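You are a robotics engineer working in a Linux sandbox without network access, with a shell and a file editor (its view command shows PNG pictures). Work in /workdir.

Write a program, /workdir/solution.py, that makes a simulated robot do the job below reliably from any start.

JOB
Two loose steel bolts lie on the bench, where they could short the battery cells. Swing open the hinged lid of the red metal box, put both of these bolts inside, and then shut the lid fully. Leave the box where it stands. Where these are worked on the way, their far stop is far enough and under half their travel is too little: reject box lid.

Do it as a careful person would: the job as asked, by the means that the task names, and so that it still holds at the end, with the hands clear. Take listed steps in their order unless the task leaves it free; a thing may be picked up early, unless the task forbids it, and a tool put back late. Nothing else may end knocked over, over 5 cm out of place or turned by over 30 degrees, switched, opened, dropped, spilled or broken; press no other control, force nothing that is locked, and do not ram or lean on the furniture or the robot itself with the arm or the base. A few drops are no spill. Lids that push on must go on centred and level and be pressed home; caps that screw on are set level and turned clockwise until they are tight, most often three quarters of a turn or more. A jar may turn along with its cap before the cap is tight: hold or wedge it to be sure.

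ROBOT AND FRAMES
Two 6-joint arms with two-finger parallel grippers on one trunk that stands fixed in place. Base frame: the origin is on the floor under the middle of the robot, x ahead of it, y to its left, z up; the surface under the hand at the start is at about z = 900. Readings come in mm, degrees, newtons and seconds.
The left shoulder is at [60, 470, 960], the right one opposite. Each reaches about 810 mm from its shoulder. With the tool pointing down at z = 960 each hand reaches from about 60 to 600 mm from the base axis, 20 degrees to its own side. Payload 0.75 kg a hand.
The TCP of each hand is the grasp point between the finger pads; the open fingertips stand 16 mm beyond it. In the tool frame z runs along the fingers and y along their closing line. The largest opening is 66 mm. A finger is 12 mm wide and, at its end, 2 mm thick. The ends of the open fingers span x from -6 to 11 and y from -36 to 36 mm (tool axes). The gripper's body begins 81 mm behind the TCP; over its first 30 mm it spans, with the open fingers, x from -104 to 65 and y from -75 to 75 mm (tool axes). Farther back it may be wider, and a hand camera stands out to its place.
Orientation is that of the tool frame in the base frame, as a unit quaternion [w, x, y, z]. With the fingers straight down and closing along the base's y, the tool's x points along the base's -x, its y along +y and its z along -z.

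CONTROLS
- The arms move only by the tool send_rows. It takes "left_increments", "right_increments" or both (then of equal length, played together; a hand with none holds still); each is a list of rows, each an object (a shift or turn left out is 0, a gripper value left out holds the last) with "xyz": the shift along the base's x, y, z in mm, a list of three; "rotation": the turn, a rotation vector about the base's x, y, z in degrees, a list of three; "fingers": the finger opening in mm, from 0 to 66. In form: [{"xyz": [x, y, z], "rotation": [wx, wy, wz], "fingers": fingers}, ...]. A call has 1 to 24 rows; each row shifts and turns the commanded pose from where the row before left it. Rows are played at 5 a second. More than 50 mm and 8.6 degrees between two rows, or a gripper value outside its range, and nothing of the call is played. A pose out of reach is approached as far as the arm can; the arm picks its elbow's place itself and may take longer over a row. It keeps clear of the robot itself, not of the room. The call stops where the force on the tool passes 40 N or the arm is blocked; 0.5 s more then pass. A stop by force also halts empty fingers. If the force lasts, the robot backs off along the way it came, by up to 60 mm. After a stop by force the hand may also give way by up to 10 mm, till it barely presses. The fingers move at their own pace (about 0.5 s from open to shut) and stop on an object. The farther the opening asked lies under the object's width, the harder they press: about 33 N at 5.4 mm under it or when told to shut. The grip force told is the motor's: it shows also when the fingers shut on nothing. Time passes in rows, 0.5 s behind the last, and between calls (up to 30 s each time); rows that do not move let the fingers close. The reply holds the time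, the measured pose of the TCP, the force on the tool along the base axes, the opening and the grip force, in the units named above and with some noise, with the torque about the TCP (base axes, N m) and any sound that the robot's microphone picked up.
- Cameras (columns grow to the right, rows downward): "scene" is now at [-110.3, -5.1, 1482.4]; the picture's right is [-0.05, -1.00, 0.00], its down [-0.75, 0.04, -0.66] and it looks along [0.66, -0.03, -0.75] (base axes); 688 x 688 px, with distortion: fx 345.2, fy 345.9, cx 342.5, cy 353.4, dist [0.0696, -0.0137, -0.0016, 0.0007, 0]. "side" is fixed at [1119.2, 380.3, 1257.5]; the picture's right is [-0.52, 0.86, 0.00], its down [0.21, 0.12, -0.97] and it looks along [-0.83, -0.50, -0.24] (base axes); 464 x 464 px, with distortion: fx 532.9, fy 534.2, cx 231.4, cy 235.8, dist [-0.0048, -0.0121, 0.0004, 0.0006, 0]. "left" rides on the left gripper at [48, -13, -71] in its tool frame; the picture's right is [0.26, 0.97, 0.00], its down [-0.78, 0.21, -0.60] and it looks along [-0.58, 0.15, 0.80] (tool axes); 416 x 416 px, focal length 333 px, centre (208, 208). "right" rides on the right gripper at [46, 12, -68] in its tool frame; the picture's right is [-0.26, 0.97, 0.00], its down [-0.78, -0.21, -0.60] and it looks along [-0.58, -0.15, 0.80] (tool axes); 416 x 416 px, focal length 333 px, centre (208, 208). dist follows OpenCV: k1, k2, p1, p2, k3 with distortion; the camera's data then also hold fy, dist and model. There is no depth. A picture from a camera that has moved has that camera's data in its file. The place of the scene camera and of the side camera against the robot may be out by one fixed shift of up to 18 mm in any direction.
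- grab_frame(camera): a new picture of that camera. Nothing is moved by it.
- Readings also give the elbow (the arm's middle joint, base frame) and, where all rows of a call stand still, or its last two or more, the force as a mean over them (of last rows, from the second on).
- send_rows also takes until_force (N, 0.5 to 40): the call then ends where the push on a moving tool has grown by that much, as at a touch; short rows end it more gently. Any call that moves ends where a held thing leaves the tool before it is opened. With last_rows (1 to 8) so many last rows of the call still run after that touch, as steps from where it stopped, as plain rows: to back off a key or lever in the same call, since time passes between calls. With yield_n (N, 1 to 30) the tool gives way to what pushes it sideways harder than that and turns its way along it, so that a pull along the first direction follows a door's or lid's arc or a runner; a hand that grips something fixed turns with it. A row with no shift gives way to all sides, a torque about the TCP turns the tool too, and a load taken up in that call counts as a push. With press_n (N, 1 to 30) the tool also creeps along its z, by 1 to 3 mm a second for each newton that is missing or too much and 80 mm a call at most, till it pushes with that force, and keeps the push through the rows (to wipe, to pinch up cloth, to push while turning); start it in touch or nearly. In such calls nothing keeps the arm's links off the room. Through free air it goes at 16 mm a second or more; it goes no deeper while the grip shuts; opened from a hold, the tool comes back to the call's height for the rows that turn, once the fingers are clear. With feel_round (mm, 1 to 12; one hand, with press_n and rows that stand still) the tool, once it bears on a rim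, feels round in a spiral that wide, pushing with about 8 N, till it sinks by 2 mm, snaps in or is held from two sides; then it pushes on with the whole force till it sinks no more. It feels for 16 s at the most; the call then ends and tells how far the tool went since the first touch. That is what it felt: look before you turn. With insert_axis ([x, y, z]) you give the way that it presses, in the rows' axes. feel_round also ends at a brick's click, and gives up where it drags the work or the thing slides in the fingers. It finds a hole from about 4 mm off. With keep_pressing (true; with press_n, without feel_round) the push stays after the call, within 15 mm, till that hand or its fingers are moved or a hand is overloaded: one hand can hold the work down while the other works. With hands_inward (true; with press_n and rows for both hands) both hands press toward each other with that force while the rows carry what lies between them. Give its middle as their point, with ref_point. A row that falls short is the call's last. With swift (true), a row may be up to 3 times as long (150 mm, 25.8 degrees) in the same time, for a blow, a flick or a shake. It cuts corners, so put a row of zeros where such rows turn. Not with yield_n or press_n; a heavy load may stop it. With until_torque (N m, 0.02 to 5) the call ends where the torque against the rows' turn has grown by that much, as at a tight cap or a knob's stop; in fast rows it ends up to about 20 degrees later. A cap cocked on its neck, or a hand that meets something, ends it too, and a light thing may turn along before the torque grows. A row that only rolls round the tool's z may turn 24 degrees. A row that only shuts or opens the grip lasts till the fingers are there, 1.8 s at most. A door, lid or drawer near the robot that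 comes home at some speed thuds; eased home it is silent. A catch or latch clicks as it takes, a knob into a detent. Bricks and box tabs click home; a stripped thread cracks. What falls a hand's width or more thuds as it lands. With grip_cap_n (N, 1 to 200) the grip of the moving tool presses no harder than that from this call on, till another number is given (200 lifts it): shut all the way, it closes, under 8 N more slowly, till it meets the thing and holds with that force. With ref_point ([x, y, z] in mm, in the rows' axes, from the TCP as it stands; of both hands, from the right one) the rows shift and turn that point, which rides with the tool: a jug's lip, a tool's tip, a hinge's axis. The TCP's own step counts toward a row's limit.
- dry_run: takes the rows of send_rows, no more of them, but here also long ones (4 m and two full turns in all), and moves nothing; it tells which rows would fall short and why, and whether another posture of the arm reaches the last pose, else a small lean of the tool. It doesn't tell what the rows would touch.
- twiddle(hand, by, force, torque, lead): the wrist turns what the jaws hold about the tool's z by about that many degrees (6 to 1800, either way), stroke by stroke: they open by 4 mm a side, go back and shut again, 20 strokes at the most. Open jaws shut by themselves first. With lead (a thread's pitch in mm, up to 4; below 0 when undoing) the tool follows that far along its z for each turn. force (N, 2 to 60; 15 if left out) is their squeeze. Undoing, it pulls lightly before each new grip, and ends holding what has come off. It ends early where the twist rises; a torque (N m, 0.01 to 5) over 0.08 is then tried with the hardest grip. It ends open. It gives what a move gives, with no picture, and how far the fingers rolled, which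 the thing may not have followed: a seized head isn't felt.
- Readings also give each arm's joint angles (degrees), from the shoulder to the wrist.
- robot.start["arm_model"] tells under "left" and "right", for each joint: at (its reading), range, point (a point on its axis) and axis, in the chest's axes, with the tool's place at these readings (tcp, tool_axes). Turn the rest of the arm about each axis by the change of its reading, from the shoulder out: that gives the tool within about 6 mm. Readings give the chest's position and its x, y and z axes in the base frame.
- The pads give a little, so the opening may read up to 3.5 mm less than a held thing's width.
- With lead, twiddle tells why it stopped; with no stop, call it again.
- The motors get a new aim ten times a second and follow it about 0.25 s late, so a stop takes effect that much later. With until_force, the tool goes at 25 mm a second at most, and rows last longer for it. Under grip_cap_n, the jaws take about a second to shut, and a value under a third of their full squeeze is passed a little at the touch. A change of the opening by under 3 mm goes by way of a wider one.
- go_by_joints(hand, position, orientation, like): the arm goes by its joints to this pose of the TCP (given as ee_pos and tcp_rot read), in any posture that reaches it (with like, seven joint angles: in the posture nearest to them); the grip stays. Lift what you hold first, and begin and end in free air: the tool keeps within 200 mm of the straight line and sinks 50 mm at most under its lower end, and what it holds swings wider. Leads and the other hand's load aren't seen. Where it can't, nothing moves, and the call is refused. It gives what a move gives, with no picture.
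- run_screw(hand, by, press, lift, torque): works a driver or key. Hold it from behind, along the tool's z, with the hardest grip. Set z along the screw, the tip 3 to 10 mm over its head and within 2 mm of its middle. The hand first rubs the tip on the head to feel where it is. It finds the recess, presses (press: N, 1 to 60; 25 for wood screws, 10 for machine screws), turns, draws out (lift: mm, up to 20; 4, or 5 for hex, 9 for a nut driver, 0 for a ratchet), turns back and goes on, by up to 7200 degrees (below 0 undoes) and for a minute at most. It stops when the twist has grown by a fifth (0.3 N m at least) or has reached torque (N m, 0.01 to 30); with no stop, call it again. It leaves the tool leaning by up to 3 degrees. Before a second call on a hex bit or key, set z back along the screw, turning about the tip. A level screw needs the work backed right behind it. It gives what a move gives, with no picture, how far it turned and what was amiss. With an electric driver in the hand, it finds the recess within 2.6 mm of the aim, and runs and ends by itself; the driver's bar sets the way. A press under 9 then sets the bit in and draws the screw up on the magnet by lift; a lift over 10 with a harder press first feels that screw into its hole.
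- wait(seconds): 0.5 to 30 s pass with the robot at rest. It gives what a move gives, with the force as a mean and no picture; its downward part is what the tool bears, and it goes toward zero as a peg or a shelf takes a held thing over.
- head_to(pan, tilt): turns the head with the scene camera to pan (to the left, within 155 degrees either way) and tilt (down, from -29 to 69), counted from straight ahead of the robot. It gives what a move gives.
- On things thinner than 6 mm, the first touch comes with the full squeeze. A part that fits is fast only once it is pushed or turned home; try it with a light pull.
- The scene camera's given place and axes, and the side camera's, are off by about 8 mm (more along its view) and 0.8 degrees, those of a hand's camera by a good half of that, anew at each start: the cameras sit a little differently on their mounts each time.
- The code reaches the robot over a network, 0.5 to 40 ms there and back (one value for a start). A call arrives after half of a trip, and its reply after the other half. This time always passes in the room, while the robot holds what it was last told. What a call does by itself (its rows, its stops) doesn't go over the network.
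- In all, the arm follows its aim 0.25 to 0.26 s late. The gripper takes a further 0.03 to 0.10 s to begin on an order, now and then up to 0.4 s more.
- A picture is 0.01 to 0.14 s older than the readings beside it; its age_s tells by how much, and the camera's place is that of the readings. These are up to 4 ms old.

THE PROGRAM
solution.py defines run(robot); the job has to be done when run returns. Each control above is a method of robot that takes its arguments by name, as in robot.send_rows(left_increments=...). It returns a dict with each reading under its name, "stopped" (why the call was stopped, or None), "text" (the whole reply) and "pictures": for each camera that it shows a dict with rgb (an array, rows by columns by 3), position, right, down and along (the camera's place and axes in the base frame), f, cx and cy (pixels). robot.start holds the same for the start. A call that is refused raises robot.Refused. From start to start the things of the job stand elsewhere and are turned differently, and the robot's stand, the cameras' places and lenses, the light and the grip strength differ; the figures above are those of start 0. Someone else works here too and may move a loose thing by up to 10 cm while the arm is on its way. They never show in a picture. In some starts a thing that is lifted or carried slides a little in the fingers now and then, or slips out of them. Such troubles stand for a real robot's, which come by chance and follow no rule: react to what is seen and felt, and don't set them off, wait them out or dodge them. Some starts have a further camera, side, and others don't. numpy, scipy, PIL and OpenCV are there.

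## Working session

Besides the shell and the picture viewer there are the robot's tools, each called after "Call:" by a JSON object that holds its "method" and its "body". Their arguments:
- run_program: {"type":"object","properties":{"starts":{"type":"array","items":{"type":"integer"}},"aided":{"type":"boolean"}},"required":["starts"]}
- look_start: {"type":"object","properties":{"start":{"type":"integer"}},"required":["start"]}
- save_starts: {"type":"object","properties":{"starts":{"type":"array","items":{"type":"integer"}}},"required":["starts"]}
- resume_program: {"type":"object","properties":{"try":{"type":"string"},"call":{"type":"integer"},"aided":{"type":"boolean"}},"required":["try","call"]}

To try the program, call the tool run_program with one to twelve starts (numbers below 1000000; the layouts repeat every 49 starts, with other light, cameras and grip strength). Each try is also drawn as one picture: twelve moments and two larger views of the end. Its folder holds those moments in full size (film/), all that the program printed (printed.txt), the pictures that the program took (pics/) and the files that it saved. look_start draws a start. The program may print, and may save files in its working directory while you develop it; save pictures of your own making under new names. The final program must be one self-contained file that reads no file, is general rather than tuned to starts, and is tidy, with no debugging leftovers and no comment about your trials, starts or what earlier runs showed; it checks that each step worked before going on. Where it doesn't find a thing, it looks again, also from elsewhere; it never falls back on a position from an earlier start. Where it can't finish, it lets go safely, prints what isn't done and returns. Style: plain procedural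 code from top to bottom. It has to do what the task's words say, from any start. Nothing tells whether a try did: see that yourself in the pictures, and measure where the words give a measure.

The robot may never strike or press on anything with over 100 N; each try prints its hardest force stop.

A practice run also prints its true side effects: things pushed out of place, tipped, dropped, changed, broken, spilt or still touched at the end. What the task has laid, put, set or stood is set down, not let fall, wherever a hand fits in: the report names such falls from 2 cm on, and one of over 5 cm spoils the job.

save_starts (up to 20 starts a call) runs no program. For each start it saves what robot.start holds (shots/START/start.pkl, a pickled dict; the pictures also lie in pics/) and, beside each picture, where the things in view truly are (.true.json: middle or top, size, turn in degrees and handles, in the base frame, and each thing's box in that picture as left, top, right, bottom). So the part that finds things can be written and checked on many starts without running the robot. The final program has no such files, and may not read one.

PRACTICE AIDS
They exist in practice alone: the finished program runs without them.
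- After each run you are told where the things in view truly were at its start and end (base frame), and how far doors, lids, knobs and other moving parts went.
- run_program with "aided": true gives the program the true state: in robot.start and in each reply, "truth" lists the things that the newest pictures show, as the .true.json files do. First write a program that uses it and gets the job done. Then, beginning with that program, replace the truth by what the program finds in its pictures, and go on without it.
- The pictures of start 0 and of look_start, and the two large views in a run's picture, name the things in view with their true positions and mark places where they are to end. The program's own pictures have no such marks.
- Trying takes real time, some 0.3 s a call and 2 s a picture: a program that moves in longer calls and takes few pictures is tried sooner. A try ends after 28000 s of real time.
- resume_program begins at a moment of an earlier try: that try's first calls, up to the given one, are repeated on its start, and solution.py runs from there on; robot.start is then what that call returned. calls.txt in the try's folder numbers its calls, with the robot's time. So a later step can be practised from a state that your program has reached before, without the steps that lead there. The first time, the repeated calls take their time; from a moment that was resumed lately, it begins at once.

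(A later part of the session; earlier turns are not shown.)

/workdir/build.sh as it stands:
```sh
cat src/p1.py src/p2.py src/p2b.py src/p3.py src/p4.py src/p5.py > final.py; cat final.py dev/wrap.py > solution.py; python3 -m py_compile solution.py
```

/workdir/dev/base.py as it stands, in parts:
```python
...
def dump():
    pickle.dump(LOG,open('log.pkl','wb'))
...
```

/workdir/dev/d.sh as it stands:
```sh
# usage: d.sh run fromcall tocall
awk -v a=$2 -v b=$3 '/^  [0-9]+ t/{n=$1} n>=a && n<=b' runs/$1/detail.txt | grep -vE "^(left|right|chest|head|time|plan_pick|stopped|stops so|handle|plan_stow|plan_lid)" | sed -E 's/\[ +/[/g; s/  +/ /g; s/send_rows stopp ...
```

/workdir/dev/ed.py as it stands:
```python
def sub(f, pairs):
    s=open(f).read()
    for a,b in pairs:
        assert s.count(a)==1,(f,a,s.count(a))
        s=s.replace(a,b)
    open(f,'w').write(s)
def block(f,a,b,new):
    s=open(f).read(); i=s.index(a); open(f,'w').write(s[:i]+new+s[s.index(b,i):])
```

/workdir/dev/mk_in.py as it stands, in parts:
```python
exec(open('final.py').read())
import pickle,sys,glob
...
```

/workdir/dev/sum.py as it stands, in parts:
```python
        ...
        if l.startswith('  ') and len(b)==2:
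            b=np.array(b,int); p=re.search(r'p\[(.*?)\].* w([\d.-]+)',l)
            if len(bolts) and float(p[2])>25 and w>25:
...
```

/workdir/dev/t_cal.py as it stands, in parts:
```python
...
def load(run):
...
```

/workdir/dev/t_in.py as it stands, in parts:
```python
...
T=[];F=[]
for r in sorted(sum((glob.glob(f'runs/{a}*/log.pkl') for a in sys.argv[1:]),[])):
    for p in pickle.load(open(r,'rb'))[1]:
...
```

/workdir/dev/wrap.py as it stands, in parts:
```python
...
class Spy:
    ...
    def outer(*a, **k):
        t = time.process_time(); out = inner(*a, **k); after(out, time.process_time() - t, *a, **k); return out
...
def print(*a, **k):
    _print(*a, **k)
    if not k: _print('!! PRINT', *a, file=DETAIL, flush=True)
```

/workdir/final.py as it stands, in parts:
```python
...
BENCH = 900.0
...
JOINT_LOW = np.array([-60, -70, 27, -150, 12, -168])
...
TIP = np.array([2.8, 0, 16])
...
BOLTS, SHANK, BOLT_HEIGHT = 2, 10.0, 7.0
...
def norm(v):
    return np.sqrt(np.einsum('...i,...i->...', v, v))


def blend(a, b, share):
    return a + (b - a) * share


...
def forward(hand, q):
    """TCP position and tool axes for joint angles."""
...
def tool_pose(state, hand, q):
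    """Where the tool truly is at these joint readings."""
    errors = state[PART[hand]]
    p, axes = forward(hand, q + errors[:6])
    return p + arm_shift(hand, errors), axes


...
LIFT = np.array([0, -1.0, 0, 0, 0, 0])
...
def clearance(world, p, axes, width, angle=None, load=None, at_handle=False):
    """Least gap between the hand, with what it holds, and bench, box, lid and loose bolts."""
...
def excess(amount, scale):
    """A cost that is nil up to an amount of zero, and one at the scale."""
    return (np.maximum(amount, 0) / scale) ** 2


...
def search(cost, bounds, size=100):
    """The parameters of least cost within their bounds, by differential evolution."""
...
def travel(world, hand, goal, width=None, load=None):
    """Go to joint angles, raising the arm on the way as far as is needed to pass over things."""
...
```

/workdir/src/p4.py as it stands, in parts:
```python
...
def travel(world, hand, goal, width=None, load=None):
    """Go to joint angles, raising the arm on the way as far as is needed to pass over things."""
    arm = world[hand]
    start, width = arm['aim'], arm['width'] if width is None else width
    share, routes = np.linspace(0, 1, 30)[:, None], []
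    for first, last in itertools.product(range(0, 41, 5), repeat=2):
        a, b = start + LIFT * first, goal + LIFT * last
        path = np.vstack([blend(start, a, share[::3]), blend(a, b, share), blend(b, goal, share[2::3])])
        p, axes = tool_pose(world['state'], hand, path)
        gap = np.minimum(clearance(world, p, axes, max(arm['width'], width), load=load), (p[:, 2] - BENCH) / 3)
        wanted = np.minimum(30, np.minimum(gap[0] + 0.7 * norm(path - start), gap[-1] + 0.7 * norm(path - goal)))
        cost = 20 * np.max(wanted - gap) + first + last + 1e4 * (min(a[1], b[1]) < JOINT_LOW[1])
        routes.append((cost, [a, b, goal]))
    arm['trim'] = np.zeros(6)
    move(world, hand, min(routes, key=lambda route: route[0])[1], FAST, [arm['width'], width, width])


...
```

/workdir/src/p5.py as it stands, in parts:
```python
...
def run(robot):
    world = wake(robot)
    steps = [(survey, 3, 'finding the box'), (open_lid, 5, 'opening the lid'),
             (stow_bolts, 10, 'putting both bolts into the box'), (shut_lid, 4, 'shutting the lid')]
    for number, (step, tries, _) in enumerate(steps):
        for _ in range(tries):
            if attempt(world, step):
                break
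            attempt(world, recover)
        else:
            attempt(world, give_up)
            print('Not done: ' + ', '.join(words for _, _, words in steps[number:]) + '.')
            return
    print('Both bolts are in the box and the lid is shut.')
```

Call:
{"method": "run_program", "body": {"starts": [82,84,85,86,89,91,95,96,97]}}

```text
start 82: the program ran to its end; ended at 404 s after 153 calls; force stops 0; side effects: none; picture: runs/018_start82/film.png
truly, at the start (base frame, mm): reject box lid middle [456.0, -133.0, 965.0], turned to -0.0 degrees (shut 0.0, open 105.0); bolt middle [425.0, -4.0, 909.0], turned 155.0 degrees; reject box middle [454.0, -131.0, 930.0], turned 53.0 degrees; bolt middle [357.0, 196.0, 909.0], turned -102.0 degrees; cleaning sponge middle [575.0, -315.0, 916.0]
truly, at the end (base frame, mm): reject box lid middle [451.0, -130.0, 965.0], turned to -0.0 degrees (shut 0.0, open 105.0); bolt middle [458.0, -113.0, 913.0], turned -60.0 degrees; reject box middle [448.0, -129.0, 930.0], turned 53.0 degrees; bolt middle [440.0, -141.0, 913.0], turned 158.0 degrees; cleaning sponge middle [575.0, -315.0, 916.0]; mode dial middle [660.0, -485.0, 962.0], turned to -0.0 degrees (shut -55.0, open 55.0); start button middle [650.0, -553.0, 955.0], slid to -0.0 (shut 0.0, open 4.0); air valve middle [652.0, 550.0, 954.0], turned to 0.0 degrees (shut 90.0, open 0.0); bench scale tare button middle [544.0, -745.0, 919.0], slid to -0.0 (shut 0.0, open 2.0); contact arm middle [726.0, -400.0, 1075.0], turned to 108.0 degrees (shut 0.0, open 108.0); upper bench drawer middle [395.0, 350.0, 745.0], slid to 0.0 (shut 0.0, open 290.0)
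truly, parts that move: reject box lid turns from 0 (shut) to 105 (open) degrees: -0 at the start, -0 to 105 on the way, -0 at the end; upper bench drawer slides from 0 (shut) to 290 (open) mm: 0 at the start, 0 to 0 on the way, 0 at the end; mode dial turns from -55 (shut) to 55 (open) degrees: -0 at the start, -0 to -0 on the way, -0 at the end; start button slides from 0 (shut) to 4 (open) mm: -0 at the start, -0 to -0 on the way, -0 at the end; bench scale tare button slides from 0 (shut) to 2 (open) mm: -0 at the start, -0 to -0 on the way, -0 at the end; contact arm turns from 0 (shut) to 108 (open) degrees: 108 at the start, 108 to 108 on the way, 108 at the end; air valve turns from 90 (shut) to 0 (open) degrees: 0 at the start, 0 to 0 on the way, 0 at the end; analyser power switch turns from 9 (shut) to -9 (open) degrees: 9 at the start, 9 to 9 on the way, 9 at the end
Both bolts are in the box and the lid is shut.
NOTES  cpu 77

start 84: the program ran to its end; ended at 523 s after 202 calls; force stops 7, the hardest at 40 N; side effects: none; picture: runs/018_start84/film.png
truly, at the start (base frame, mm): reject box lid middle [521.0, -15.0, 965.0], turned to -0.0 degrees (shut 0.0, open 105.0); bolt middle [603.0, 198.0, 909.0], turned 136.0 degrees; reject box middle [518.0, -15.0, 930.0], turned 85.0 degrees; bolt middle [297.0, 162.0, 909.0], turned 145.0 degrees; cleaning sponge middle [575.0, -315.0, 916.0]; upper bench drawer middle [395.0, 350.0, 745.0], slid to 0.0 (shut 0.0, open 290.0)
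truly, at the end (base frame, mm): reject box lid middle [517.0, -18.0, 965.0], turned to -0.0 degrees (shut 0.0, open 105.0); bolt middle [527.0, -10.0, 918.0], turned -34.0 degrees; reject box middle [514.0, -17.0, 930.0], turned 85.0 degrees; bolt middle [528.0, -29.0, 910.0], turned 20.0 degrees; cleaning sponge middle [575.0, -315.0, 916.0]; air valve middle [652.0, 550.0, 954.0], turned to 0.0 degrees (shut 90.0, open 0.0); mode dial middle [660.0, -485.0, 962.0], turned to -0.0 degrees (shut -55.0, open 55.0); start button middle [650.0, -553.0, 955.0], slid to -0.0 (shut 0.0, open 4.0); upper bench drawer middle [395.0, 350.0, 745.0], slid to 0.0 (shut 0.0, open 290.0); bench scale tare button middle [544.0, -745.0, 919.0], slid to -0.0 (shut 0.0, open 2.0); contact arm middle [726.0, -400.0, 1075.0], turned to 108.0 degrees (shut 0.0, open 108.0)
truly, parts that move: reject box lid turns from 0 (shut) to 105 (open) degrees: -0 at the start, -0 to 105 on the way, -0 at the end; upper bench drawer slides from 0 (shut) to 290 (open) mm: 0 at the start, 0 to 0 on the way, 0 at the end; air valve turns from 90 (shut) to 0 (open) degrees: 0 at the start, 0 to 0 on the way, 0 at the end; mode dial turns from -55 (shut) to 55 (open) degrees: -0 at the start, -0 to -0 on the way, -0 at the end; start button slides from 0 (shut) to 4 (open) mm: -0 at the start, -0 to -0 on the way, -0 at the end; contact arm turns from 0 (shut) to 108 (open) degrees: 108 at the start, 108 to 108 on the way, 108 at the end; bench scale tare button slides from 0 (shut) to 2 (open) mm: -0 at the start, -0 to -0 on the way, -0 at the end; analyser power switch turns from 9 (shut) to -9 (open) degrees: 9 at the start, 9 to 9 on the way, 9 at the end
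Trouble: the right hand has lost its hold.
Both bolts are in the box and the lid is shut.
NOTES STOP 75 row 6 (right hand): the held thing left the tool;; STOP 109 row 11 (right hand): the force on the tool passed; STOP 111 row 11 (right hand): the force on the tool passed; STOP 166 row 6 (right hand): the force on the tool passed ; STOP 168 row 9 (right hand): the force on the tool passed ; STOP 170 row 14 (right hand): the force on the tool passed; STOP 172 row 8 (right hand): the force on the tool passed ; STOP 174 row 17 (right hand): the force on the tool passed cpu 98

start 85: the program ran to its end; ended at 336 s after 132 calls; force stops 0; side effects: none; picture: runs/018_start85/film.png
truly, at the start (base frame, mm): reject box lid middle [411.0, -80.0, 965.0], turned to -0.0 degrees (shut 0.0, open 105.0); bolt middle [644.0, 233.0, 909.0], turned 87.0 degrees; reject box middle [412.0, -77.0, 930.0], turned -25.0 degrees; bolt middle [303.0, 142.0, 909.0], turned 104.0 degrees; cleaning sponge middle [575.0, -215.0, 916.0]
truly, at the end (base frame, mm): reject box lid middle [411.0, -70.0, 965.0], turned to -0.0 degrees (shut 0.0, open 105.0); bolt middle [420.0, -77.0, 912.0], turned 90.0 degrees; reject box middle [412.0, -67.0, 930.0], turned -24.0 degrees; bolt middle [408.0, -61.0, 913.0], turned 76.0 degrees; bench scale tare button middle [544.0, -645.0, 919.0], slid to -0.0 (shut 0.0, open 2.0); start button middle [650.0, -453.0, 955.0], slid to -0.0 (shut 0.0, open 4.0); mode dial middle [660.0, -385.0, 962.0], turned to -0.0 degrees (shut -55.0, open 55.0); upper bench drawer middle [395.0, 450.0, 745.0], slid to 0.0 (shut 0.0, open 290.0); bench scale middle [630.0, -590.0, 909.0], turned -90.0 degrees; cleaning sponge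 middle [575.0, -215.0, 916.0]
truly, parts that move: reject box lid turns from 0 (shut) to 105 (open) degrees: -0 at the start, -0 to 105 on the way, -0 at the end; upper bench drawer slides from 0 (shut) to 290 (open) mm: 0 at the start, 0 to 0 on the way, 0 at the end; air valve turns from 90 (shut) to 0 (open) degrees: 0 at the start, 0 to 0 on the way, 0 at the end; bench scale tare button slides from 0 (shut) to 2 (open) mm: -0 at the start, -0 to -0 on the way, -0 at the end; start button slides from 0 (shut) to 4 (open) mm: -0 at the start, -0 to -0 on the way, -0 at the end; mode dial turns from -55 (shut) to 55 (open) degrees: -0 at the start, -0 to -0 on the way, -0 at the end; analyser power switch turns from 9 (shut) to -9 (open) degrees: 9 at the start, 9 to 9 on the way, 9 at the end; contact arm turns from 0 (shut) to 108 (open) degrees: 108 at the start, 108 to 108 on the way, 108 at the end
Both bolts are in the box and the lid is shut.
NOTES  cpu 66

start 86: the program ran to its end; ended at 476 s after 181 calls; force stops 0; side effects: none; picture: runs/018_start86/film.png
truly, at the start (base frame, mm): reject box lid middle [450.0, -147.0, 965.0], turned to -0.0 degrees (shut 0.0, open 105.0); bolt middle [596.0, 2.0, 909.0], turned 165.0 degrees; reject box middle [452.0, -145.0, 930.0], turned -36.0 degrees; bolt middle [517.0, 78.0, 909.0], turned -93.0 degrees
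truly, at the end (base frame, mm): reject box lid middle [450.0, -144.0, 965.0], turned to -0.0 degrees (shut 0.0, open 105.0); bolt middle [431.0, -139.0, 911.0], turned -128.0 degrees; reject box middle [451.0, -142.0, 930.0], turned -36.0 degrees; bolt middle [466.0, -156.0, 913.0], turned 72.0 degrees; cleaning sponge middle [625.0, -365.0, 916.0]
truly, parts that move: reject box lid turns from 0 (shut) to 105 (open) degrees: -0 at the start, -0 to 105 on the way, -0 at the end; air valve turns from 90 (shut) to 0 (open) degrees: 0 at the start, 0 to 0 on the way, 0 at the end; mode dial turns from -55 (shut) to 55 (open) degrees: -0 at the start, -0 to -0 on the way, -0 at the end; contact arm turns from 0 (shut) to 108 (open) degrees: 108 at the start, 108 to 108 on the way, 108 at the end; start button slides from 0 (shut) to 4 (open) mm: -0 at the start, -0 to -0 on the way, -0 at the end; upper bench drawer slides from 0 (shut) to 290 (open) mm: 0 at the start, 0 to 0 on the way, 0 at the end; lower bench drawer slides from 0 (shut) to 290 (open) mm: 0 at the start, 0 to 0 on the way, 0 at the end
Both bolts are in the box and the lid is shut.
NOTES  cpu 97

start 89: the program ran to its end; ended at 485 s after 175 calls; force stops 0; side effects: none; picture: runs/018_start89/film.png
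truly, at the start (base frame, mm): reject box lid middle [414.0, -136.0, 965.0], turned to -0.0 degrees (shut 0.0, open 105.0); bolt middle [432.0, 261.0, 909.0], turned 156.0 degrees; reject box middle [415.0, -133.0, 930.0], turned -16.0 degrees; bolt middle [519.0, 220.0, 909.0], turned 36.0 degrees; cleaning sponge middle [575.0, -265.0, 916.0]
truly, at the end (base frame, mm): reject box lid middle [415.0, -128.0, 965.0], turned to -0.0 degrees (shut 0.0, open 105.0); bolt middle [411.0, -123.0, 913.0], turned -97.0 degrees; reject box middle [416.0, -125.0, 930.0], turned -16.0 degrees; bolt middle [432.0, -129.0, 913.0], turned 93.0 degrees; start button middle [650.0, -503.0, 955.0], slid to -0.0 (shut 0.0, open 4.0); bench scale tare button middle [544.0, -695.0, 919.0], slid to -0.0 (shut 0.0, open 2.0); mode dial middle [660.0, -435.0, 962.0], turned to -0.0 degrees (shut -55.0, open 55.0); cleaning sponge middle [575.0, -265.0, 916.0]; air valve middle [652.0, 600.0, 954.0], turned to 0.0 degrees (shut 90.0, open 0.0); upper bench drawer middle [395.0, 400.0, 745.0], slid to 0.0 (shut 0.0, open 290.0); bench scale middle [630.0, -640.0, 909.0], turned -90.0 degrees; contact arm middle [726.0, -350.0, 1075.0], turned to 108.0 degrees (shut 0.0, open 108.0)
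truly, parts that move: reject box lid turns from 0 (shut) to 105 (open) degrees: -0 at the start, -0 to 105 on the way, -0 at the end; air valve turns from 90 (shut) to 0 (open) degrees: 0 at the start, 0 to 0 on the way, 0 at the end; upper bench drawer slides from 0 (shut) to 290 (open) mm: 0 at the start, 0 to 0 on the way, 0 at the end; start button slides from 0 (shut) to 4 (open) mm: -0 at the start, -0 to -0 on the way, -0 at the end; mode dial turns from -55 (shut) to 55 (open) degrees: -0 at the start, -0 to -0 on the way, -0 at the end; bench scale tare button slides from 0 (shut) to 2 (open) mm: -0 at the start, -0 to -0 on the way, -0 at the end; analyser power switch turns from 9 (shut) to -9 (open) degrees: 9 at the start, 9 to 9 on the way, 9 at the end; contact arm turns from 0 (shut) to 108 (open) degrees: 108 at the start, 108 to 108 on the way, 108 at the end
Both bolts are in the box and the lid is shut.
NOTES  cpu 105

start 91: the program ran to its end; ended at 418 s after 152 calls; force stops 0; side effects: none; picture: runs/018_start91/film.png
truly, at the start (base frame, mm): reject box lid middle [494.0, 7.0, 965.0], turned to -0.0 degrees (shut 0.0, open 105.0); bolt middle [501.0, 156.0, 909.0], turned 5.0 degrees; reject box middle [495.0, 4.0, 930.0], turned -165.0 degrees; bolt middle [425.0, 242.0, 909.0], turned -154.0 degrees; cleaning sponge middle [575.0, -265.0, 916.0]
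truly, at the end (base frame, mm): reject box lid middle [490.0, 7.0, 965.0], turned to -0.0 degrees (shut 0.0, open 105.0); bolt middle [508.0, -9.0, 913.0], turned -65.0 degrees; reject box middle [490.0, 4.0, 930.0], turned -165.0 degrees; bolt middle [480.0, -30.0, 913.0], turned 21.0 degrees; start button middle [650.0, -503.0, 955.0], slid to -0.0 (shut 0.0, open 4.0); bench scale tare button middle [544.0, -695.0, 919.0], slid to -0.0 (shut 0.0, open 2.0); mode dial middle [660.0, -435.0, 962.0], turned to -0.0 degrees (shut -55.0, open 55.0); cleaning sponge middle [575.0, -265.0, 916.0]; air valve middle [652.0, 600.0, 954.0], turned to 0.0 degrees (shut 90.0, open 0.0); upper bench drawer middle [395.0, 400.0, 745.0], slid to 0.0 (shut 0.0, open 290.0); bench scale middle [630.0, -640.0, 909.0], turned -90.0 degrees
truly, parts that move: reject box lid turns from 0 (shut) to 105 (open) degrees: -0 at the start, -0 to 105 on the way, -0 at the end; air valve turns from 90 (shut) to 0 (open) degrees: 0 at the start, 0 to 0 on the way, 0 at the end; upper bench drawer slides from 0 (shut) to 290 (open) mm: 0 at the start, 0 to 0 on the way, 0 at the end; bench scale tare button slides from 0 (shut) to 2 (open) mm: -0 at the start, -0 to -0 on the way, -0 at the end; contact arm turns from 0 (shut) to 108 (open) degrees: 108 at the start, 108 to 108 on the way, 108 at the end; start button slides from 0 (shut) to 4 (open) mm: -0 at the start, -0 to -0 on the way, -0 at the end; mode dial turns from -55 (shut) to 55 (open) degrees: -0 at the start, -0 to -0 on the way, -0 at the end; analyser power switch turns from 9 (shut) to -9 (open) degrees: 9 at the start, 9 to 9 on the way, 9 at the end
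Trouble: the fingers missed the bolt.
Both bolts are in the box and the lid is shut.
NOTES  cpu 76

start 95: the program ran to its end; ended at 636 s after 274 calls; force stops 1, the hardest at 40 N; side effects: bolts bolt2 was dropped, not set down; bolt was let fall 19 cm into its place; picture: runs/018_start95/film.png
truly, at the start (base frame, mm): reject box lid middle [539.0, 21.0, 965.0], turned to -0.0 degrees (shut 0.0, open 105.0); bolt middle [637.0, 237.0, 909.0], turned 88.0 degrees; reject box middle [537.0, 23.0, 930.0], turned 37.0 degrees; bolt middle [518.0, 267.0, 909.0], turned 174.0 degrees; cleaning sponge middle [575.0, -215.0, 916.0]
truly, at the end (base frame, mm): reject box lid middle [533.0, 28.0, 965.0], turned to -0.0 degrees (shut 0.0, open 105.0); bolt middle [553.0, 41.0, 913.0], turned -50.0 degrees; reject box middle [531.0, 30.0, 930.0], turned 36.0 degrees; bolt middle [510.0, 33.0, 910.0], turned -49.0 degrees; bench scale tare button middle [544.0, -645.0, 919.0], slid to -0.0 (shut 0.0, open 2.0); start button middle [650.0, -453.0, 955.0], slid to -0.0 (shut 0.0, open 4.0); mode dial middle [660.0, -385.0, 962.0], turned to -0.0 degrees (shut -55.0, open 55.0); upper bench drawer middle [395.0, 450.0, 745.0], slid to 0.0 (shut 0.0, open 290.0); bench scale middle [630.0, -590.0, 909.0], turned -90.0 degrees; air valve middle [652.0, 650.0, 954.0], turned to 0.0 degrees (shut 90.0, open 0.0); cleaning sponge middle [575.0, -215.0, 916.0]
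truly, parts that move: reject box lid turns from 0 (shut) to 105 (open) degrees: -0 at the start, -0 to 105 on the way, -0 at the end; upper bench drawer slides from 0 (shut) to 290 (open) mm: 0 at the start, 0 to 0 on the way, 0 at the end; bench scale tare button slides from 0 (shut) to 2 (open) mm: -0 at the start, -0 to -0 on the way, -0 at the end; mode dial turns from -55 (shut) to 55 (open) degrees: -0 at the start, -0 to -0 on the way, -0 at the end; start button slides from 0 (shut) to 4 (open) mm: -0 at the start, -0 to -0 on the way, -0 at the end; air valve turns from 90 (shut) to 0 (open) degrees: 0 at the start, 0 to 0 on the way, 0 at the end; analyser power switch turns from 9 (shut) to -9 (open) degrees: 9 at the start, 9 to 9 on the way, 9 at the end; contact arm turns from 0 (shut) to 108 (open) degrees: 108 at the start, 108 to 108 on the way, 108 at the end
Trouble: the fingers missed the bolt.
Trouble: the right hand has lost its hold.
Trouble: the right hand has lost its hold.
Both bolts are in the box and the lid is shut.
NOTES STOP 114 row 11 (right hand): the held thing left the tool; STOP 171 row 2 (left hand): the force on the tool passed i; STOP 190 row 21 (right hand): the held thing left the tool cpu 101

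start 96: the program ran to its end; ended at 349 s after 131 calls; force stops 0; side effects: none; picture: runs/018_start96/film.png
truly, at the start (base frame, mm): reject box lid middle [521.0, 6.0, 965.0], turned to -0.0 degrees (shut 0.0, open 105.0); bolt middle [640.0, 159.0, 909.0], turned 87.0 degrees; reject box middle [522.0, 9.0, 930.0], turned -26.0 degrees; bolt middle [431.0, 275.0, 909.0], turned -126.0 degrees; bench scale tare button middle [544.0, -645.0, 919.0], slid to -0.0 (shut 0.0, open 2.0); start button middle [650.0, -453.0, 955.0], slid to -0.0 (shut 0.0, open 4.0); mode dial middle [660.0, -385.0, 962.0], turned to -0.0 degrees (shut -55.0, open 55.0); bench scale middle [630.0, -590.0, 909.0], turned -90.0 degrees; cleaning sponge middle [575.0, -215.0, 916.0]; analyser power switch middle [702.0, -453.0, 956.0], turned to 9.0 degrees (shut 9.0, open -9.0)
truly, at the end (base frame, mm): reject box lid middle [520.0, 16.0, 965.0], turned to -0.0 degrees (shut 0.0, open 105.0); bolt middle [546.0, -15.0, 910.0], turned -144.0 degrees; reject box middle [521.0, 18.0, 930.0], turned -26.0 degrees; bolt middle [528.0, 14.0, 911.0], turned -122.0 degrees; bench scale tare button middle [544.0, -645.0, 919.0], slid to -0.0 (shut 0.0, open 2.0); start button middle [650.0, -453.0, 955.0], slid to -0.0 (shut 0.0, open 4.0); mode dial middle [660.0, -385.0, 962.0], turned to -0.0 degrees (shut -55.0, open 55.0); upper bench drawer middle [395.0, 450.0, 745.0], slid to 0.0 (shut 0.0, open 290.0); bench scale middle [630.0, -590.0, 909.0], turned -90.0 degrees; air valve middle [652.0, 650.0, 954.0], turned to 0.0 degrees (shut 90.0, open 0.0)
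truly, parts that move: reject box lid turns from 0 (shut) to 105 (open) degrees: -0 at the start, -0 to 105 on the way, -0 at the end; bench scale tare button slides from 0 (shut) to 2 (open) mm: -0 at the start, -0 to -0 on the way, -0 at the end; start button slides from 0 (shut) to 4 (open) mm: -0 at the start, -0 to -0 on the way, -0 at the end; mode dial turns from -55 (shut) to 55 (open) degrees: -0 at the start, -0 to -0 on the way, -0 at the end; analyser power switch turns from 9 (shut) to -9 (open) degrees: 9 at the start, 9 to 9 on the way, 9 at the end; upper bench drawer slides from 0 (shut) to 290 (open) mm: 0 at the start, 0 to 0 on the way, 0 at the end; air valve turns from 90 (shut) to 0 (open) degrees: 0 at the start, 0 to 0 on the way, 0 at the end; contact arm turns from 0 (shut) to 108 (open) degrees: 108 at the start, 108 to 108 on the way, 108 at the end
Both bolts are in the box and the lid is shut.
NOTES  cpu 62

start 97: the program ran to its end; ended at 434 s after 172 calls; force stops 0; side effects: none; picture: runs/018_start97/film.png
truly, at the start (base frame, mm): reject box lid middle [459.0, -41.0, 965.0], turned to -0.0 degrees (shut 0.0, open 105.0); bolt middle [614.0, 94.0, 909.0], turned 106.0 degrees; reject box middle [457.0, -43.0, 930.0], turned 130.0 degrees; bolt middle [417.0, 161.0, 909.0], turned 152.0 degrees; cleaning sponge middle [575.0, -215.0, 916.0]
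truly, at the end (base frame, mm): reject box lid middle [453.0, -47.0, 965.0], turned to -0.0 degrees (shut 0.0, open 105.0); bolt middle [467.0, -68.0, 920.0], turned 79.0 degrees; reject box middle [451.0, -49.0, 930.0], turned 131.0 degrees; bolt middle [462.0, -62.0, 913.0], turned -141.0 degrees; bench scale tare button middle [544.0, -645.0, 919.0], slid to -0.0 (shut 0.0, open 2.0); start button middle [650.0, -453.0, 955.0], slid to -0.0 (shut 0.0, open 4.0); mode dial middle [660.0, -385.0, 962.0], turned to -0.0 degrees (shut -55.0, open 55.0); upper bench drawer middle [395.0, 450.0, 745.0], slid to 0.0 (shut 0.0, open 290.0); bench scale middle [630.0, -590.0, 909.0], turned -90.0 degrees; air valve middle [652.0, 650.0, 954.0], turned to 0.0 degrees (shut 90.0, open 0.0); cleaning sponge middle [575.0, -215.0, 916.0]
truly, parts that move: reject box lid turns from 0 (shut) to 105 (open) degrees: -0 at the start, -0 to 105 on the way, -0 at the end; upper bench drawer slides from 0 (shut) to 290 (open) mm: 0 at the start, 0 to 0 on the way, 0 at the end; bench scale tare button slides from 0 (shut) to 2 (open) mm: -0 at the start, -0 to -0 on the way, -0 at the end; start button slides from 0 (shut) to 4 (open) mm: -0 at the start, -0 to -0 on the way, -0 at the end; mode dial turns from -55 (shut) to 55 (open) degrees: -0 at the start, -0 to -0 on the way, -0 at the end; analyser power switch turns from 9 (shut) to -9 (open) degrees: 9 at the start, 9 to 9 on the way, 9 at the end; air valve turns from 90 (shut) to 0 (open) degrees: 0 at the start, 0 to 0 on the way, 0 at the end; contact arm turns from 0 (shut) to 108 (open) degrees: 108 at the start, 108 to 108 on the way, 108 at the end
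Trouble: the fingers missed the bolt.
Both bolts are in the box and the lid is shut.
NOTES  cpu 91
```

```bash
cd /workdir && bash dev/d.sh 018_start95 106 118 150; echo; bash dev/d.sh 018_start95 178 200 150
```

```text
 107 t275.9 r n12 p[345 21 991] err[1.2 -0.0 4.1] q[60 30 61 2 70 -7] F[3 4 7] w47.9 g0.1 
 108 t278.3 r n9 p[345 21 933] err[0.8 0.6 3.5] q[60 36 61 2 70 -7] F[-1 -2 3] w47.9 g0.1 
 109 t279.4 r n3 p[343 20 929] err[-1.0 0.1 -0.2] q[60 36 61 2 70 -7] F[3 4 6] w47.9 g0.0 
 110 t280.9 r n5 p[342 20 918] err[-0.9 1.0 8.0] q[60 38 61 2 70 -7] F[-11 -19 4] w47.9 g0.1 
 111 t281.9 r n2 p[342 20 920] err[-0.2 -0.3 1.9] q[60 38 61 2 71 -7] F[-7 -13 -6] w47.9 g0.0 
 112 t283.4 r n5 p[342 20 922] err[-0.3 -0.4 3.4] q[60 38 60 2 71 -7] F[-8 -14 -6] w18.0 g0.1 
 113 t285.3 r n6 p[343 21 922] err[0.9 0.9 3.7] q[60 38 60 2 71 -7] F[2 3 0] w8.5 g32.8 
!! STOP 114 row 11 (right hand): the held thing left the tool
 115 t289.0 r n11 p[345 20 984] err[0.7 -0.1 -2.5] q[60 31 61 2 70 -7] F[0 -2 -3] w0.0 g25.0 
!! PRINT Trouble: the right hand has lost its hold.
 116 t290.8 r n5 p[345 20 985] err[-0.2 -0.3 0.4] q[60 31 61 2 71 -7] F[-2 -6 -4] w27.8 g0.1 
 117 t295.5 r n20 p[301 -472 1162] err[-0.1 -0.2 1.0] q[0 -20 91 0 109 0] F[12 0 9] w27.8 g0.0 
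fit scene q0.98 box [538.4 26.8 37.5 105.0] err [-2.5 -1.2 4.3 -0.2 -0.8 0.1] 
bolts scene [(0.94, [311, 69, 228]), (0.92, [521, 258, 354]), (0.3, [749, 318, 6]), (0.29, [455, 45, 210])] 

 180 t433.6 r n18 p[333 -3 1008] err[0.8 1.0 -0.9] q[52 31 58 22 82 54] F[0 -2 2] w65.9 g0.0 
bolts right [(0.74, [336, 28, 54]), (0.22, [342, 16, 228]), (0.16, [330, 40, 54]), (-0.07, [342, -29, 216])] 
 183 t438.9 r n10 p[337 26 990] err[1.7 0.5 -4.0] q[61 32 59 2 72 9] F[-2 -3 2] w49.5 g0.0 
 184 t441.2 r n9 p[337 27 931] err[1.4 0.5 -0.1] q[61 37 59 1 72 9] F[2 4 6] w49.5 g0.1 
 185 t442.9 r n6 p[337 27 919] err[1.6 0.8 8.1] q[61 39 59 1 72 9] F[2 2 14] w49.5 g0.0 
 186 t443.9 r n2 p[337 26 920] err[0.0 -0.6 0.9] q[61 39 59 2 72 9] F[-9 -15 -6] w49.5 g0.1 
 187 t445.4 r n5 p[337 27 922] err[0.6 0.5 3.9] q[61 39 59 2 72 9] F[-3 -8 -1] w17.8 g0.0 
 188 t447.3 r n6 p[338 27 923] err[1.1 0.7 4.5] q[61 39 59 2 72 9] F[0 2 1] w8.3 g32.9 
 189 t450.1 r n11 p[336 26 991] err[1.6 0.2 -2.5] q[61 32 59 2 72 9] F[5 9 -4] w8.3 g33.1 
!! STOP 190 row 21 (right hand): the held thing left the tool
heard: thud
 191 t456.8 r n19 p[481 -10 1114] err[-34.9 3.8 42.9] q[44 28 50 12 60 76] F[2 2 1] w0.0 g25.9 
!! PRINT Trouble: the right hand has lost its hold.
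 192 t458.5 r n5 p[481 -9 1115] err[0.4 0.3 0.5] q[44 28 50 12 60 76] F[8 8 6] w28.1 g0.1 
 193 t463.0 r n19 p[302 -472 1161] err[0.6 -0.3 0.5] q[0 -20 91 0 109 0] F[12 2 9] w28.1 g0.1 
fit scene q0.98 box [538.5 26.5 37.4 104.9] err [-3.0 -2.0 3.3 -0.2 -0.9 0.1] 
bolts scene [(0.3, [755, 321, 6]), (0.29, [455, 45, 210]), (0.25, [530, 102, 42]), (0.18, [206, -24, 354])] 
 195 t469.6 r n23 p[476 -35 1127] err[0.2 -0.4 -1.6] q[43 25 51 12 64 138] F[-16 -16 -10] w66.1 g0.1 
fit right q0.94 box [538.3 26.6 37.4 104.9] err [-0.0 0.2 -0.3 -0.9 0.8 -0.1 1.1 -1.8 0.9 -0.2 -0.2 -0.0] 
fit right q0.53 box [538.1 28.4 37.4 -0.0] err [-0.0 0.2 -0.3 -0.9 0.7 -0.1 1.2 -1.8 1.1 -0.2 -0.2 -0.0] 
inside right [(0.75, [561, 38, 132]), (0.69, [519, 32, 132]), (0.06, [609, 41, 132])] 
 198 t474.6 r n8 p[584 -56 1063] err[0.4 -1.3 0.9] q[37 31 60 10 35 151] F[2 0 5] w66.1 g0.1 
bolts right [(0.26, [553, -53, 228]), (0.18, [610, 7, 222]), (0.14, [745, 91, 168]), (-0.07, [787, 85, 48])] 
```

```bash
cd /workdir && bash dev/d.sh 018_start84 68 78 150;  echo; bash dev/d.sh 018_start84 107 113 170; echo; bash dev/d.sh 018_start84 164 177 170; grep -h "held thing left" runs/*/detail.txt | grep -v '!!' | cut -c1-420 | sort | uniq -c | sort -rn | head -8
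```

```text
 68 t217.2 r n13 p[307 143 1010] err[-0.4 1.2 8.7] q[62 41 49 30 53 -86] F[-1 -1 4] w50.0 g0.1 
 69 t219.5 r n9 p[307 151 942] err[0.2 2.5 4.7] q[62 48 46 29 53 -85] F[-10 -18 0] w50.0 g0.0 
 70 t220.8 r n3 p[307 149 938] err[0.6 0.2 -0.3] q[62 48 47 30 53 -86] F[13 27 0] w50.0 g0.0 
 71 t222.5 r n6 p[308 150 926] err[2.7 0.6 10.1] q[62 49 46 30 54 -86] F[-14 -26 2] w50.2 g0.7 
 72 t223.4 r n2 p[308 150 926] err[-0.2 0.0 -0.3] q[62 50 46 30 54 -86] F[-5 -11 -5] w49.8 g0.0 
 73 t225.0 r n5 p[309 151 925] err[1.1 1.3 5.2] q[62 50 46 30 53 -86] F[2 1 6] w18.4 g0.2 
 74 t226.9 r n6 p[308 151 926] err[-0.3 1.9 5.9] q[62 50 46 30 53 -86] F[-10 -20 0] w7.8 g33.3 
!! STOP 75 row 6 (right hand): the held thing left the tool;
 76 t229.2 r n11 p[307 149 946] err[-0.5 7.3 -56.4] q[62 48 46 29 54 -85] F[6 12 2] w0.0 g22.4 
!! PRINT Trouble: the right hand has lost its hold.
 77 t230.9 r n5 p[307 149 946] err[0.0 0.0 0.0] q[62 48 46 29 54 -85] F[8 14 2] w28.2 g0.1 

 107 t302.7 r n3 p[533 -10 932] err[-1.3 2.0 1.6] q[38 52 38 26 65 30] F[20 16 14] w8.4 g33.0 
 108 t304.4 r n5 p[533 -12 928] err[-1.4 -0.5 -2.4] q[38 52 38 25 65 31] F[-26 -17 -1] w27.9 g0.0 
!! STOP 109 row 11 (right hand): the force on the tool passed
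 110 t307.7 r n13 p[534 -18 976] err[2.0 -1.0 -49.2] q[37 47 39 25 66 30] F[23 17 5] w28.3 g0.0 
!! STOP 111 row 11 (right hand): the force on the tool passed
 112 t311.2 r n12 p[532 -17 1007] err[0.5 -0.1 -17.3] q[37 45 38 25 66 31] F[10 6 3] w28.3 g0.1 
 113 t313.3 r n8 p[530 -17 1009] err[-1.8 0.1 -15.0] q[37 45 38 25 66 30] F[1 2 -8] w28.3 g0.1 

 164 t431.7 r n3 p[533 -12 933] err[0.4 0.1 5.0] q[38 52 38 23 65 57] F[-17 -12 3] w8.2 g33.4 
 165 t433.5 r n5 p[535 -11 934] err[1.9 0.6 6.2] q[38 52 37 23 64 57] F[16 11 14] w27.5 g0.1 
!! STOP 166 row 6 (right hand): the force on the tool passed 
 167 t435.9 r n13 p[534 -16 945] err[4.6 3.7 -81.5] q[38 50 39 22 64 57] F[10 7 1] w28.2 g0.0 
!! STOP 168 row 9 (right hand): the force on the tool passed 
 169 t438.9 r n19 p[533 -16 963] err[3.6 4.0 -63.8] q[38 49 38 22 66 58] F[-19 -15 -8] w28.2 g0.1 
!! STOP 170 row 14 (right hand): the force on the tool passed
 171 t442.8 r n29 p[533 -15 976] err[3.4 4.4 -50.5] q[38 47 38 22 65 57] F[-1 -1 -3] w28.2 g0.2 
!! STOP 172 row 8 (right hand): the force on the tool passed 
 173 t445.8 r n22 p[533 -16 979] err[3.4 2.8 -47.1] q[38 47 38 22 66 57] F[-20 -16 -8] w28.2 g0.1 
!! STOP 174 row 17 (right hand): the force on the tool passed
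 175 t450.3 r n22 p[531 -19 998] err[1.4 0.5 -27.5] q[38 45 38 22 66 57] F[-10 -7 -5] w28.2 g0.1 
 176 t453.4 r n13 p[530 -17 1016] err[-0.4 1.5 -9.3] q[38 43 39 22 65 57] F[16 13 -1] w28.2 g0.1 
 177 t458.1 r n20 p[299 -472 1164] err[-0.9 -0.5 0.3] q[0 -20 91 0 109 0] F[13 1 9] w28.2 g0.1 
fit scene q1.00 box [516.9 -13.7 85.0 104.9] err [-6.7 9.2 3.5 -0.2 0.4 -0.5] 
bolts scene [(0.49, [560, 396, 252]), (0.38, [443, -51, 276]), (0.33, [452, 48, 90]), (0.26, [536, 387, 108])] 
      5 stopped in row 11 (left hand): the held thing left the tool; the commanded pose is now the measured one
      5 stopped in row 10 (right hand): the held thing left the tool; the commanded pose is now the measured one
      1 stopped in row 6 (right hand): the held thing left the tool; the commanded pose is now the measured one
      1 stopped in row 22 (left hand): the held thing left the tool; the commanded pose is now the measured one
      1 stopped in row 21 (right hand): the held thing left the tool; the commanded pose is now the measured one
      1 stopped in row 2 (right hand): the held thing left the tool; the commanded pose is now the measured one
      1 stopped in row 18 (right hand): the held thing left the tool; the commanded pose is now the measured one
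      1 stopped in row 17 (left hand): the held thing left the tool; the commanded pose is now the measured one
```

```bash
cd /workdir && cat > dev/carry.py <<'EOF'
exec(open('final.py').read())
import pickle,sys,glob,re
H=[]
for r in sorted(sum((glob.glob(f'runs/{a}*/log.pkl') for a in sys.argv[1:]),[])):
    L,P=pickle.load(open(r,'rb')); st=P[-1]['state']
    lines=[l for l in open(r.replace('log.pkl','detail.txt')) if re.match(r'  \d+ t',l)]
    out=[];cur=[]
    for e,l in zip(L,lines):
        w=float(re.search(r' w([\d.-]+)',l)[1]); g=float(re.search(r' g([\d.-]+)',l)[1])
        if 6<w<12 and g>18:
            z=tool_pose(st,e['h'],e['path'])[0][:,2]-BENCH; cur.append((z.max(),z[-1]))
        elif cur:
            if len(cur)>3: m=max(cur); out.append((int(m[0]),int(m[1])))
            cur=[]
    print(r.split('/')[1],out); H+=out
H=np.array(H); print(len(H),np.percentile(H[:,0],[10,50,75,90,100]),np.percentile(H[:,1],[10,50,75,90,100]))
EOF
python3 dev/carry.py 017 018
```

```text
017_start72 [(436, 111), (129, 86), (310, 119)]
017_start73 [(185, 127), (130, 130)]
017_start74 [(178, 125), (177, 124)]
017_start75 [(207, 150), (191, 131)]
017_start76 [(132, 84), (345, 122)]
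017_start77 [(177, 85), (181, 127), (132, 85), (168, 114)]
017_start78 [(170, 123), (171, 82), (162, 114)]
017_start79 [(131, 131), (168, 115)]
017_start81 [(134, 86), (179, 124), (179, 86), (171, 116)]
018_start82 [(399, 116), (129, 86), (329, 122)]
018_start84 [(339, 123), (351, 86), (288, 125)]
018_start85 [(253, 113), (344, 129)]
018_start86 [(132, 85), (237, 131), (307, 85), (238, 127)]
018_start89 [(129, 86), (290, 129), (130, 86), (234, 150)]
018_start91 [(129, 129), (188, 133)]
018_start95 [(279, 82), (298, 124), (261, 85)]
018_start96 [(288, 125), (252, 142)]
018_start97 [(142, 142), (174, 116)]
49 [130. 181. 288. 340. 436.] [ 85.  122.  127.  131.4 150. ]
```

```bash
cd /workdir && cat > dev/carry2.py <<'EOF'
exec(open('final.py').read())
import pickle,sys,glob,re
np.set_printoptions(suppress=True,linewidth=200)
for r in ['017_start72','018_start82','018_start84','018_start95']:
    L,P=pickle.load(open(f'runs/{r}/log.pkl','rb')); st=P[-1]['state']
    lines=[l for l in open(f'runs/{r}/detail.txt') if re.match(r'  \d+ t',l)]
    print(r,st[30:].round())
    for e,l in zip(L,lines):
        w=float(re.search(r' w([\d.-]+)',l)[1]); g=float(re.search(r' g([\d.-]+)',l)[1])
        p=tool_pose(st,e['h'],e['path'])[0]
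        if 6<w<12 and g>18 and p[:,2].max()>1150:
            i=p[:,2].argmax()
            print('  ',e['h'],*[f"{e['path'][k].round().astype(int)}{p[k].round().astype(int)}" for k in (0,i,-1)])
EOF
python3 dev/carry2.py | sed -E 's/\[ +/[/g; s/  +/ /g'
```

```text
017_start72 [485. -113. 18. -0.]
 right [61 41 44 -20 78 -33][408 27 1003] [61 6 44 -20 78 -33][343 -94 1337] [37 28 61 7 75 105][489 -121 1012]
 right [62 30 61 5 70 -15][315 41 995] [37 9 59 1 71 108][468 -155 1210] [37 29 59 1 71 108][514 -120 1020]
018_start82 [450. -127. 53. 0.]
 right [67 41 43 -37 89 -84][387 8 1027] [67 11 43 -37 89 -84][346 -92 1300] [31 17 83 32 59 71][454 -120 1017]
 right [63 32 60 3 67 3][318 59 987] [35 -6 73 13 75 58][384 -186 1229] [35 19 73 13 75 58][443 -144 1022]
018_start84 [514. -16. 85. -0.]
 right [66 42 49 19 46 -55][299 161 993] [37 24 38 26 66 30][484 -53 1239] [37 44 38 26 66 30][531 -17 1023]
 left [25 32 62 4 59 158][597 203 991] [63 15 50 8 65 145][283 -38 1252] [63 40 50 8 65 145][315 -99 987]
 right [55 10 93 3 61 -47][318 -101 986] [38 28 39 22 65 57][500 -43 1189] [38 43 39 22 65 57][530 -19 1025]
018_start95 [535. 28. 36. -0.]
 left [10 40 52 36 68 98][638 250 986] [52 11 68 38 61 107][309 -19 1180] [52 31 68 38 61 107][335 -53 983]
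 right [67 32 61 -6 62 23][313 69 990] [45 30 36 4 57 95][514 -10 1199] [45 45 36 4 57 95][543 18 1024]
 left [23 22 73 3 75 17][521 265 991] [58 9 64 0 83 120][314 62 1161] [58 29 64 0 83 120][335 27 986]
```

```bash
cd /workdir && cat > dev/mk_tr.py <<'EOF'
exec(open('final.py').read())
import pickle,sys,glob,re
C=[]
for r in sorted(glob.glob('runs/01[678]*/log.pkl')):
    L,P=pickle.load(open(r,'rb'))
    lines=[l for l in open(r.replace('log.pkl','detail.txt')) if re.match(r'  \d+ t',l)]
    prev=False
    for e,l in zip(L,lines):
        n=int(l.split()[0]); w=float(re.search(r' w([\d.-]+)',l)[1]); g=float(re.search(r' g([\d.-]+)',l)[1])
        step=norm(np.diff(forward(e['h'],e['path'])[0],axis=0)).max() if len(e['path'])>3 else 0
        if step>14:
            nxt=[p for p in P if p['n']>=n]; st=(nxt[0] if nxt else P[-1])['state']
            if abs(st[30])>1: C.append((r.split('/')[1][9:]+f':{n}',e['h'],e['path'][0],e['path'][-1],st,w,6<w<12 and g>18))
pickle.dump(C,open('my/travel.pkl','wb')); print(len(C),sum(c[-1] for c in C))
EOF
python3 dev/mk_tr.py
cat > dev/t_tr.py <<'EOF'
exec(open('final.py').read())
import pickle,time
C=pickle.load(open('my/travel.pkl','rb'))
PULL=np.array([0,-1.0,1.6,0,-0.6,0])
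def routes(world,hand,start,goal,width,load,lifts,pulls):
    u=np.array(list(itertools.product(lifts,lifts,pulls)),float)[:,:,None,None]
    share=np.linspace(0,1,15)[:,None]
    a,b=start+LIFT*u[:,0],goal+LIFT*u[:,1]; m=(a+b)/2+PULL*u[:,2]
    path=np.concatenate([blend(start,a,share[::2]),blend(a,m,share),blend(m,b,share),blend(b,goal,share[::2])],1)
    p,axes=tool_pose(world['state'],hand,path)
    gap=np.minimum(clearance(world,p,axes,width,load=load),(p[...,2]-BENCH)/3)
    wanted=np.minimum(30,np.minimum(gap[:,:1]+0.7*norm(path-start),gap[:,-1:]+0.7*norm(path-goal)))
    return u[...,0,0],p[...,2]-BENCH,gap,wanted
R={}
for tag,hand,start,goal,st,w,held in C:
    if not held: continue
    world={'state':st,'bolts':[],'inside':[]}
    ax=tool_pose(st,hand,start)[1]; d=np.cross(ax[:,1],Z); d/=norm(d)
    load=np.c_[TIP-7*Z+np.outer([-25,-12,0,12,25],d@ax),[7]*5]
    u,z,gap,wanted=routes(world,hand,start,goal,0,load,range(0,41,5),[0])
    def rec(k,c): i=c.argmin(); R.setdefault(k,[]).append((z[i].max(),(wanted-gap)[i].max(),gap[i].min()))
    rec('old',20*(wanted-gap).max(1)+u.sum(1))
    u,z,gap,wanted=routes(world,hand,start,goal,0,load,[0,2,4,7,10,15,22,30,40],[0,8,16])
    rel=((wanted-gap)/np.maximum(wanted,8)).max(1)
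    for s in (0.04,0.07):
        rec(f'nopull{s}',excess(rel,s)+z.max(1)/10+u[:,:2].sum(1)/4+1e4*u[:,2])
        rec(f'pull{s}',excess(rel,s)+z.max(1)/10+u[:,:2].sum(1)/4+u[:,2]/8)
for k,v in R.items():
    v=np.array(v); print(k,'z',np.percentile(v[:,0],[50,75,90,100]).round(),'deficit',np.percentile(v[:,1],[50,75,90,100]).round(1),'gap',np.percentile(v[:,2],[0,10,50]).round(1))
EOF
python3 dev/t_tr.py
```

```text
925 65
old z [177. 239. 308. 352.] deficit [ 0.   0.   0.  10.1] gap [13.8 23.3 28.8]
nopull0.04 z [136. 234. 246. 474.] deficit [ 0.   0.3  1.2 10. ] gap [14.3 23.3 28.8]
pull0.04 z [134. 216. 243. 474.] deficit [ 0.   0.4  1.2 10. ] gap [14.3 23.3 28.8]
nopull0.07 z [136. 219. 243. 334.] deficit [ 0.   1.2  2.1 11.2] gap [13.  23.3 28.7]
pull0.07 z [132. 216. 238. 334.] deficit [ 0.   1.3  2.1 11.2] gap [13.  23.3 28.7]
```

```bash
cd /workdir && cat > /tmp/e.py <<'EOF'
exec(open('dev/ed.py').read())
sub('src/p4.py',[("raising the arm on the way as far as is needed","raising the arm on the way no more than is needed"),
("itertools.product(range(0, 41, 5), repeat=2)","itertools.product([0, 2, 4, 7, 10, 15, 22, 30, 40], repeat=2)"),
("""        cost = 20 * np.max(wanted - gap) + first + last + 1e4 * (min(a[1], b[1]) < JOINT_LOW[1])
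        routes.append((cost, [a, b, goal]))
""","""        cost = excess(np.max((wanted - gap) / np.maximum(wanted, 8)), 0.06) + p[:, 2].max() / 10 + (first + last) / 4
        routes.append((cost + 1e4 * (min(a[1], b[1]) < JOINT_LOW[1]), [a, b, goal]))
""")])
EOF
python3 /tmp/e.py && bash build.sh && sed -e 's/if not held: continue/if held or hash(tag)%3: continue/' -e 's/\[0,8,16\]/[0]/' -e 's/(0.04,0.07)/(0.06,)/' dev/t_tr.py > /tmp/t2.py && python3 /tmp/t2.py
```

```text
old z [261. 263. 267. 292.] deficit [-25.9  -2.4   0.    0. ] gap [-8.2 14.1 55.9]
nopull0.06 z [260. 263. 264. 268.] deficit [-24.2  -0.9   0.    1. ] gap [-8.2 14.1 54.2]
pull0.06 z [260. 263. 264. 268.] deficit [-24.2  -0.9   0.    1. ] gap [-8.2 14.1 54.2]
```

```bash
cd /workdir && cat > /tmp/e.py <<'EOF'
exec(open('dev/ed.py').read())
sub('src/p5.py',[("""    print('Both bolts are in the box and the lid is shut.')
""","""    print('Both bolts are in the box and the lid is shut.')
    if world['laid in'] < BOLTS:
        print('Not done: setting down each bolt. One fell into the box.')
""")])
EOF
python3 /tmp/e.py && bash build.sh
cat > dev/miss.sh <<'EOF'
for f in runs/$1*/detail.txt; do awk -v f=$f '/^bolts (left|right)/{b=$0} /missed the bolt/{m=1} /^bolts scene/{if(m){print f; print "  " substr(b,1,45); print "  " substr($0,1,66)}; m=0}' $f; done
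EOF
bash dev/miss.sh 018
```

```text
runs/018_start91/detail.txt
  bolts left [(0.95, [498, 154, 186]), (0.26, [
  bolts scene [(0.91, [425, 240, 24]), (0.9, [449, 78, 186]), (0.47,
runs/018_start95/detail.txt
  bolts right [(0.86, [324, -65, 66]), (0.39, [
  bolts scene [(0.95, [335, 15, 252]), (0.92, [521, 258, 354]), (0.3
runs/018_start97/detail.txt
  bolts left [(0.94, [615, 91, 288]), (0.28, [6
  bolts scene [(0.7, [557, 15, 132]), (0.33, [755, 324, 12]), (0.28,
```

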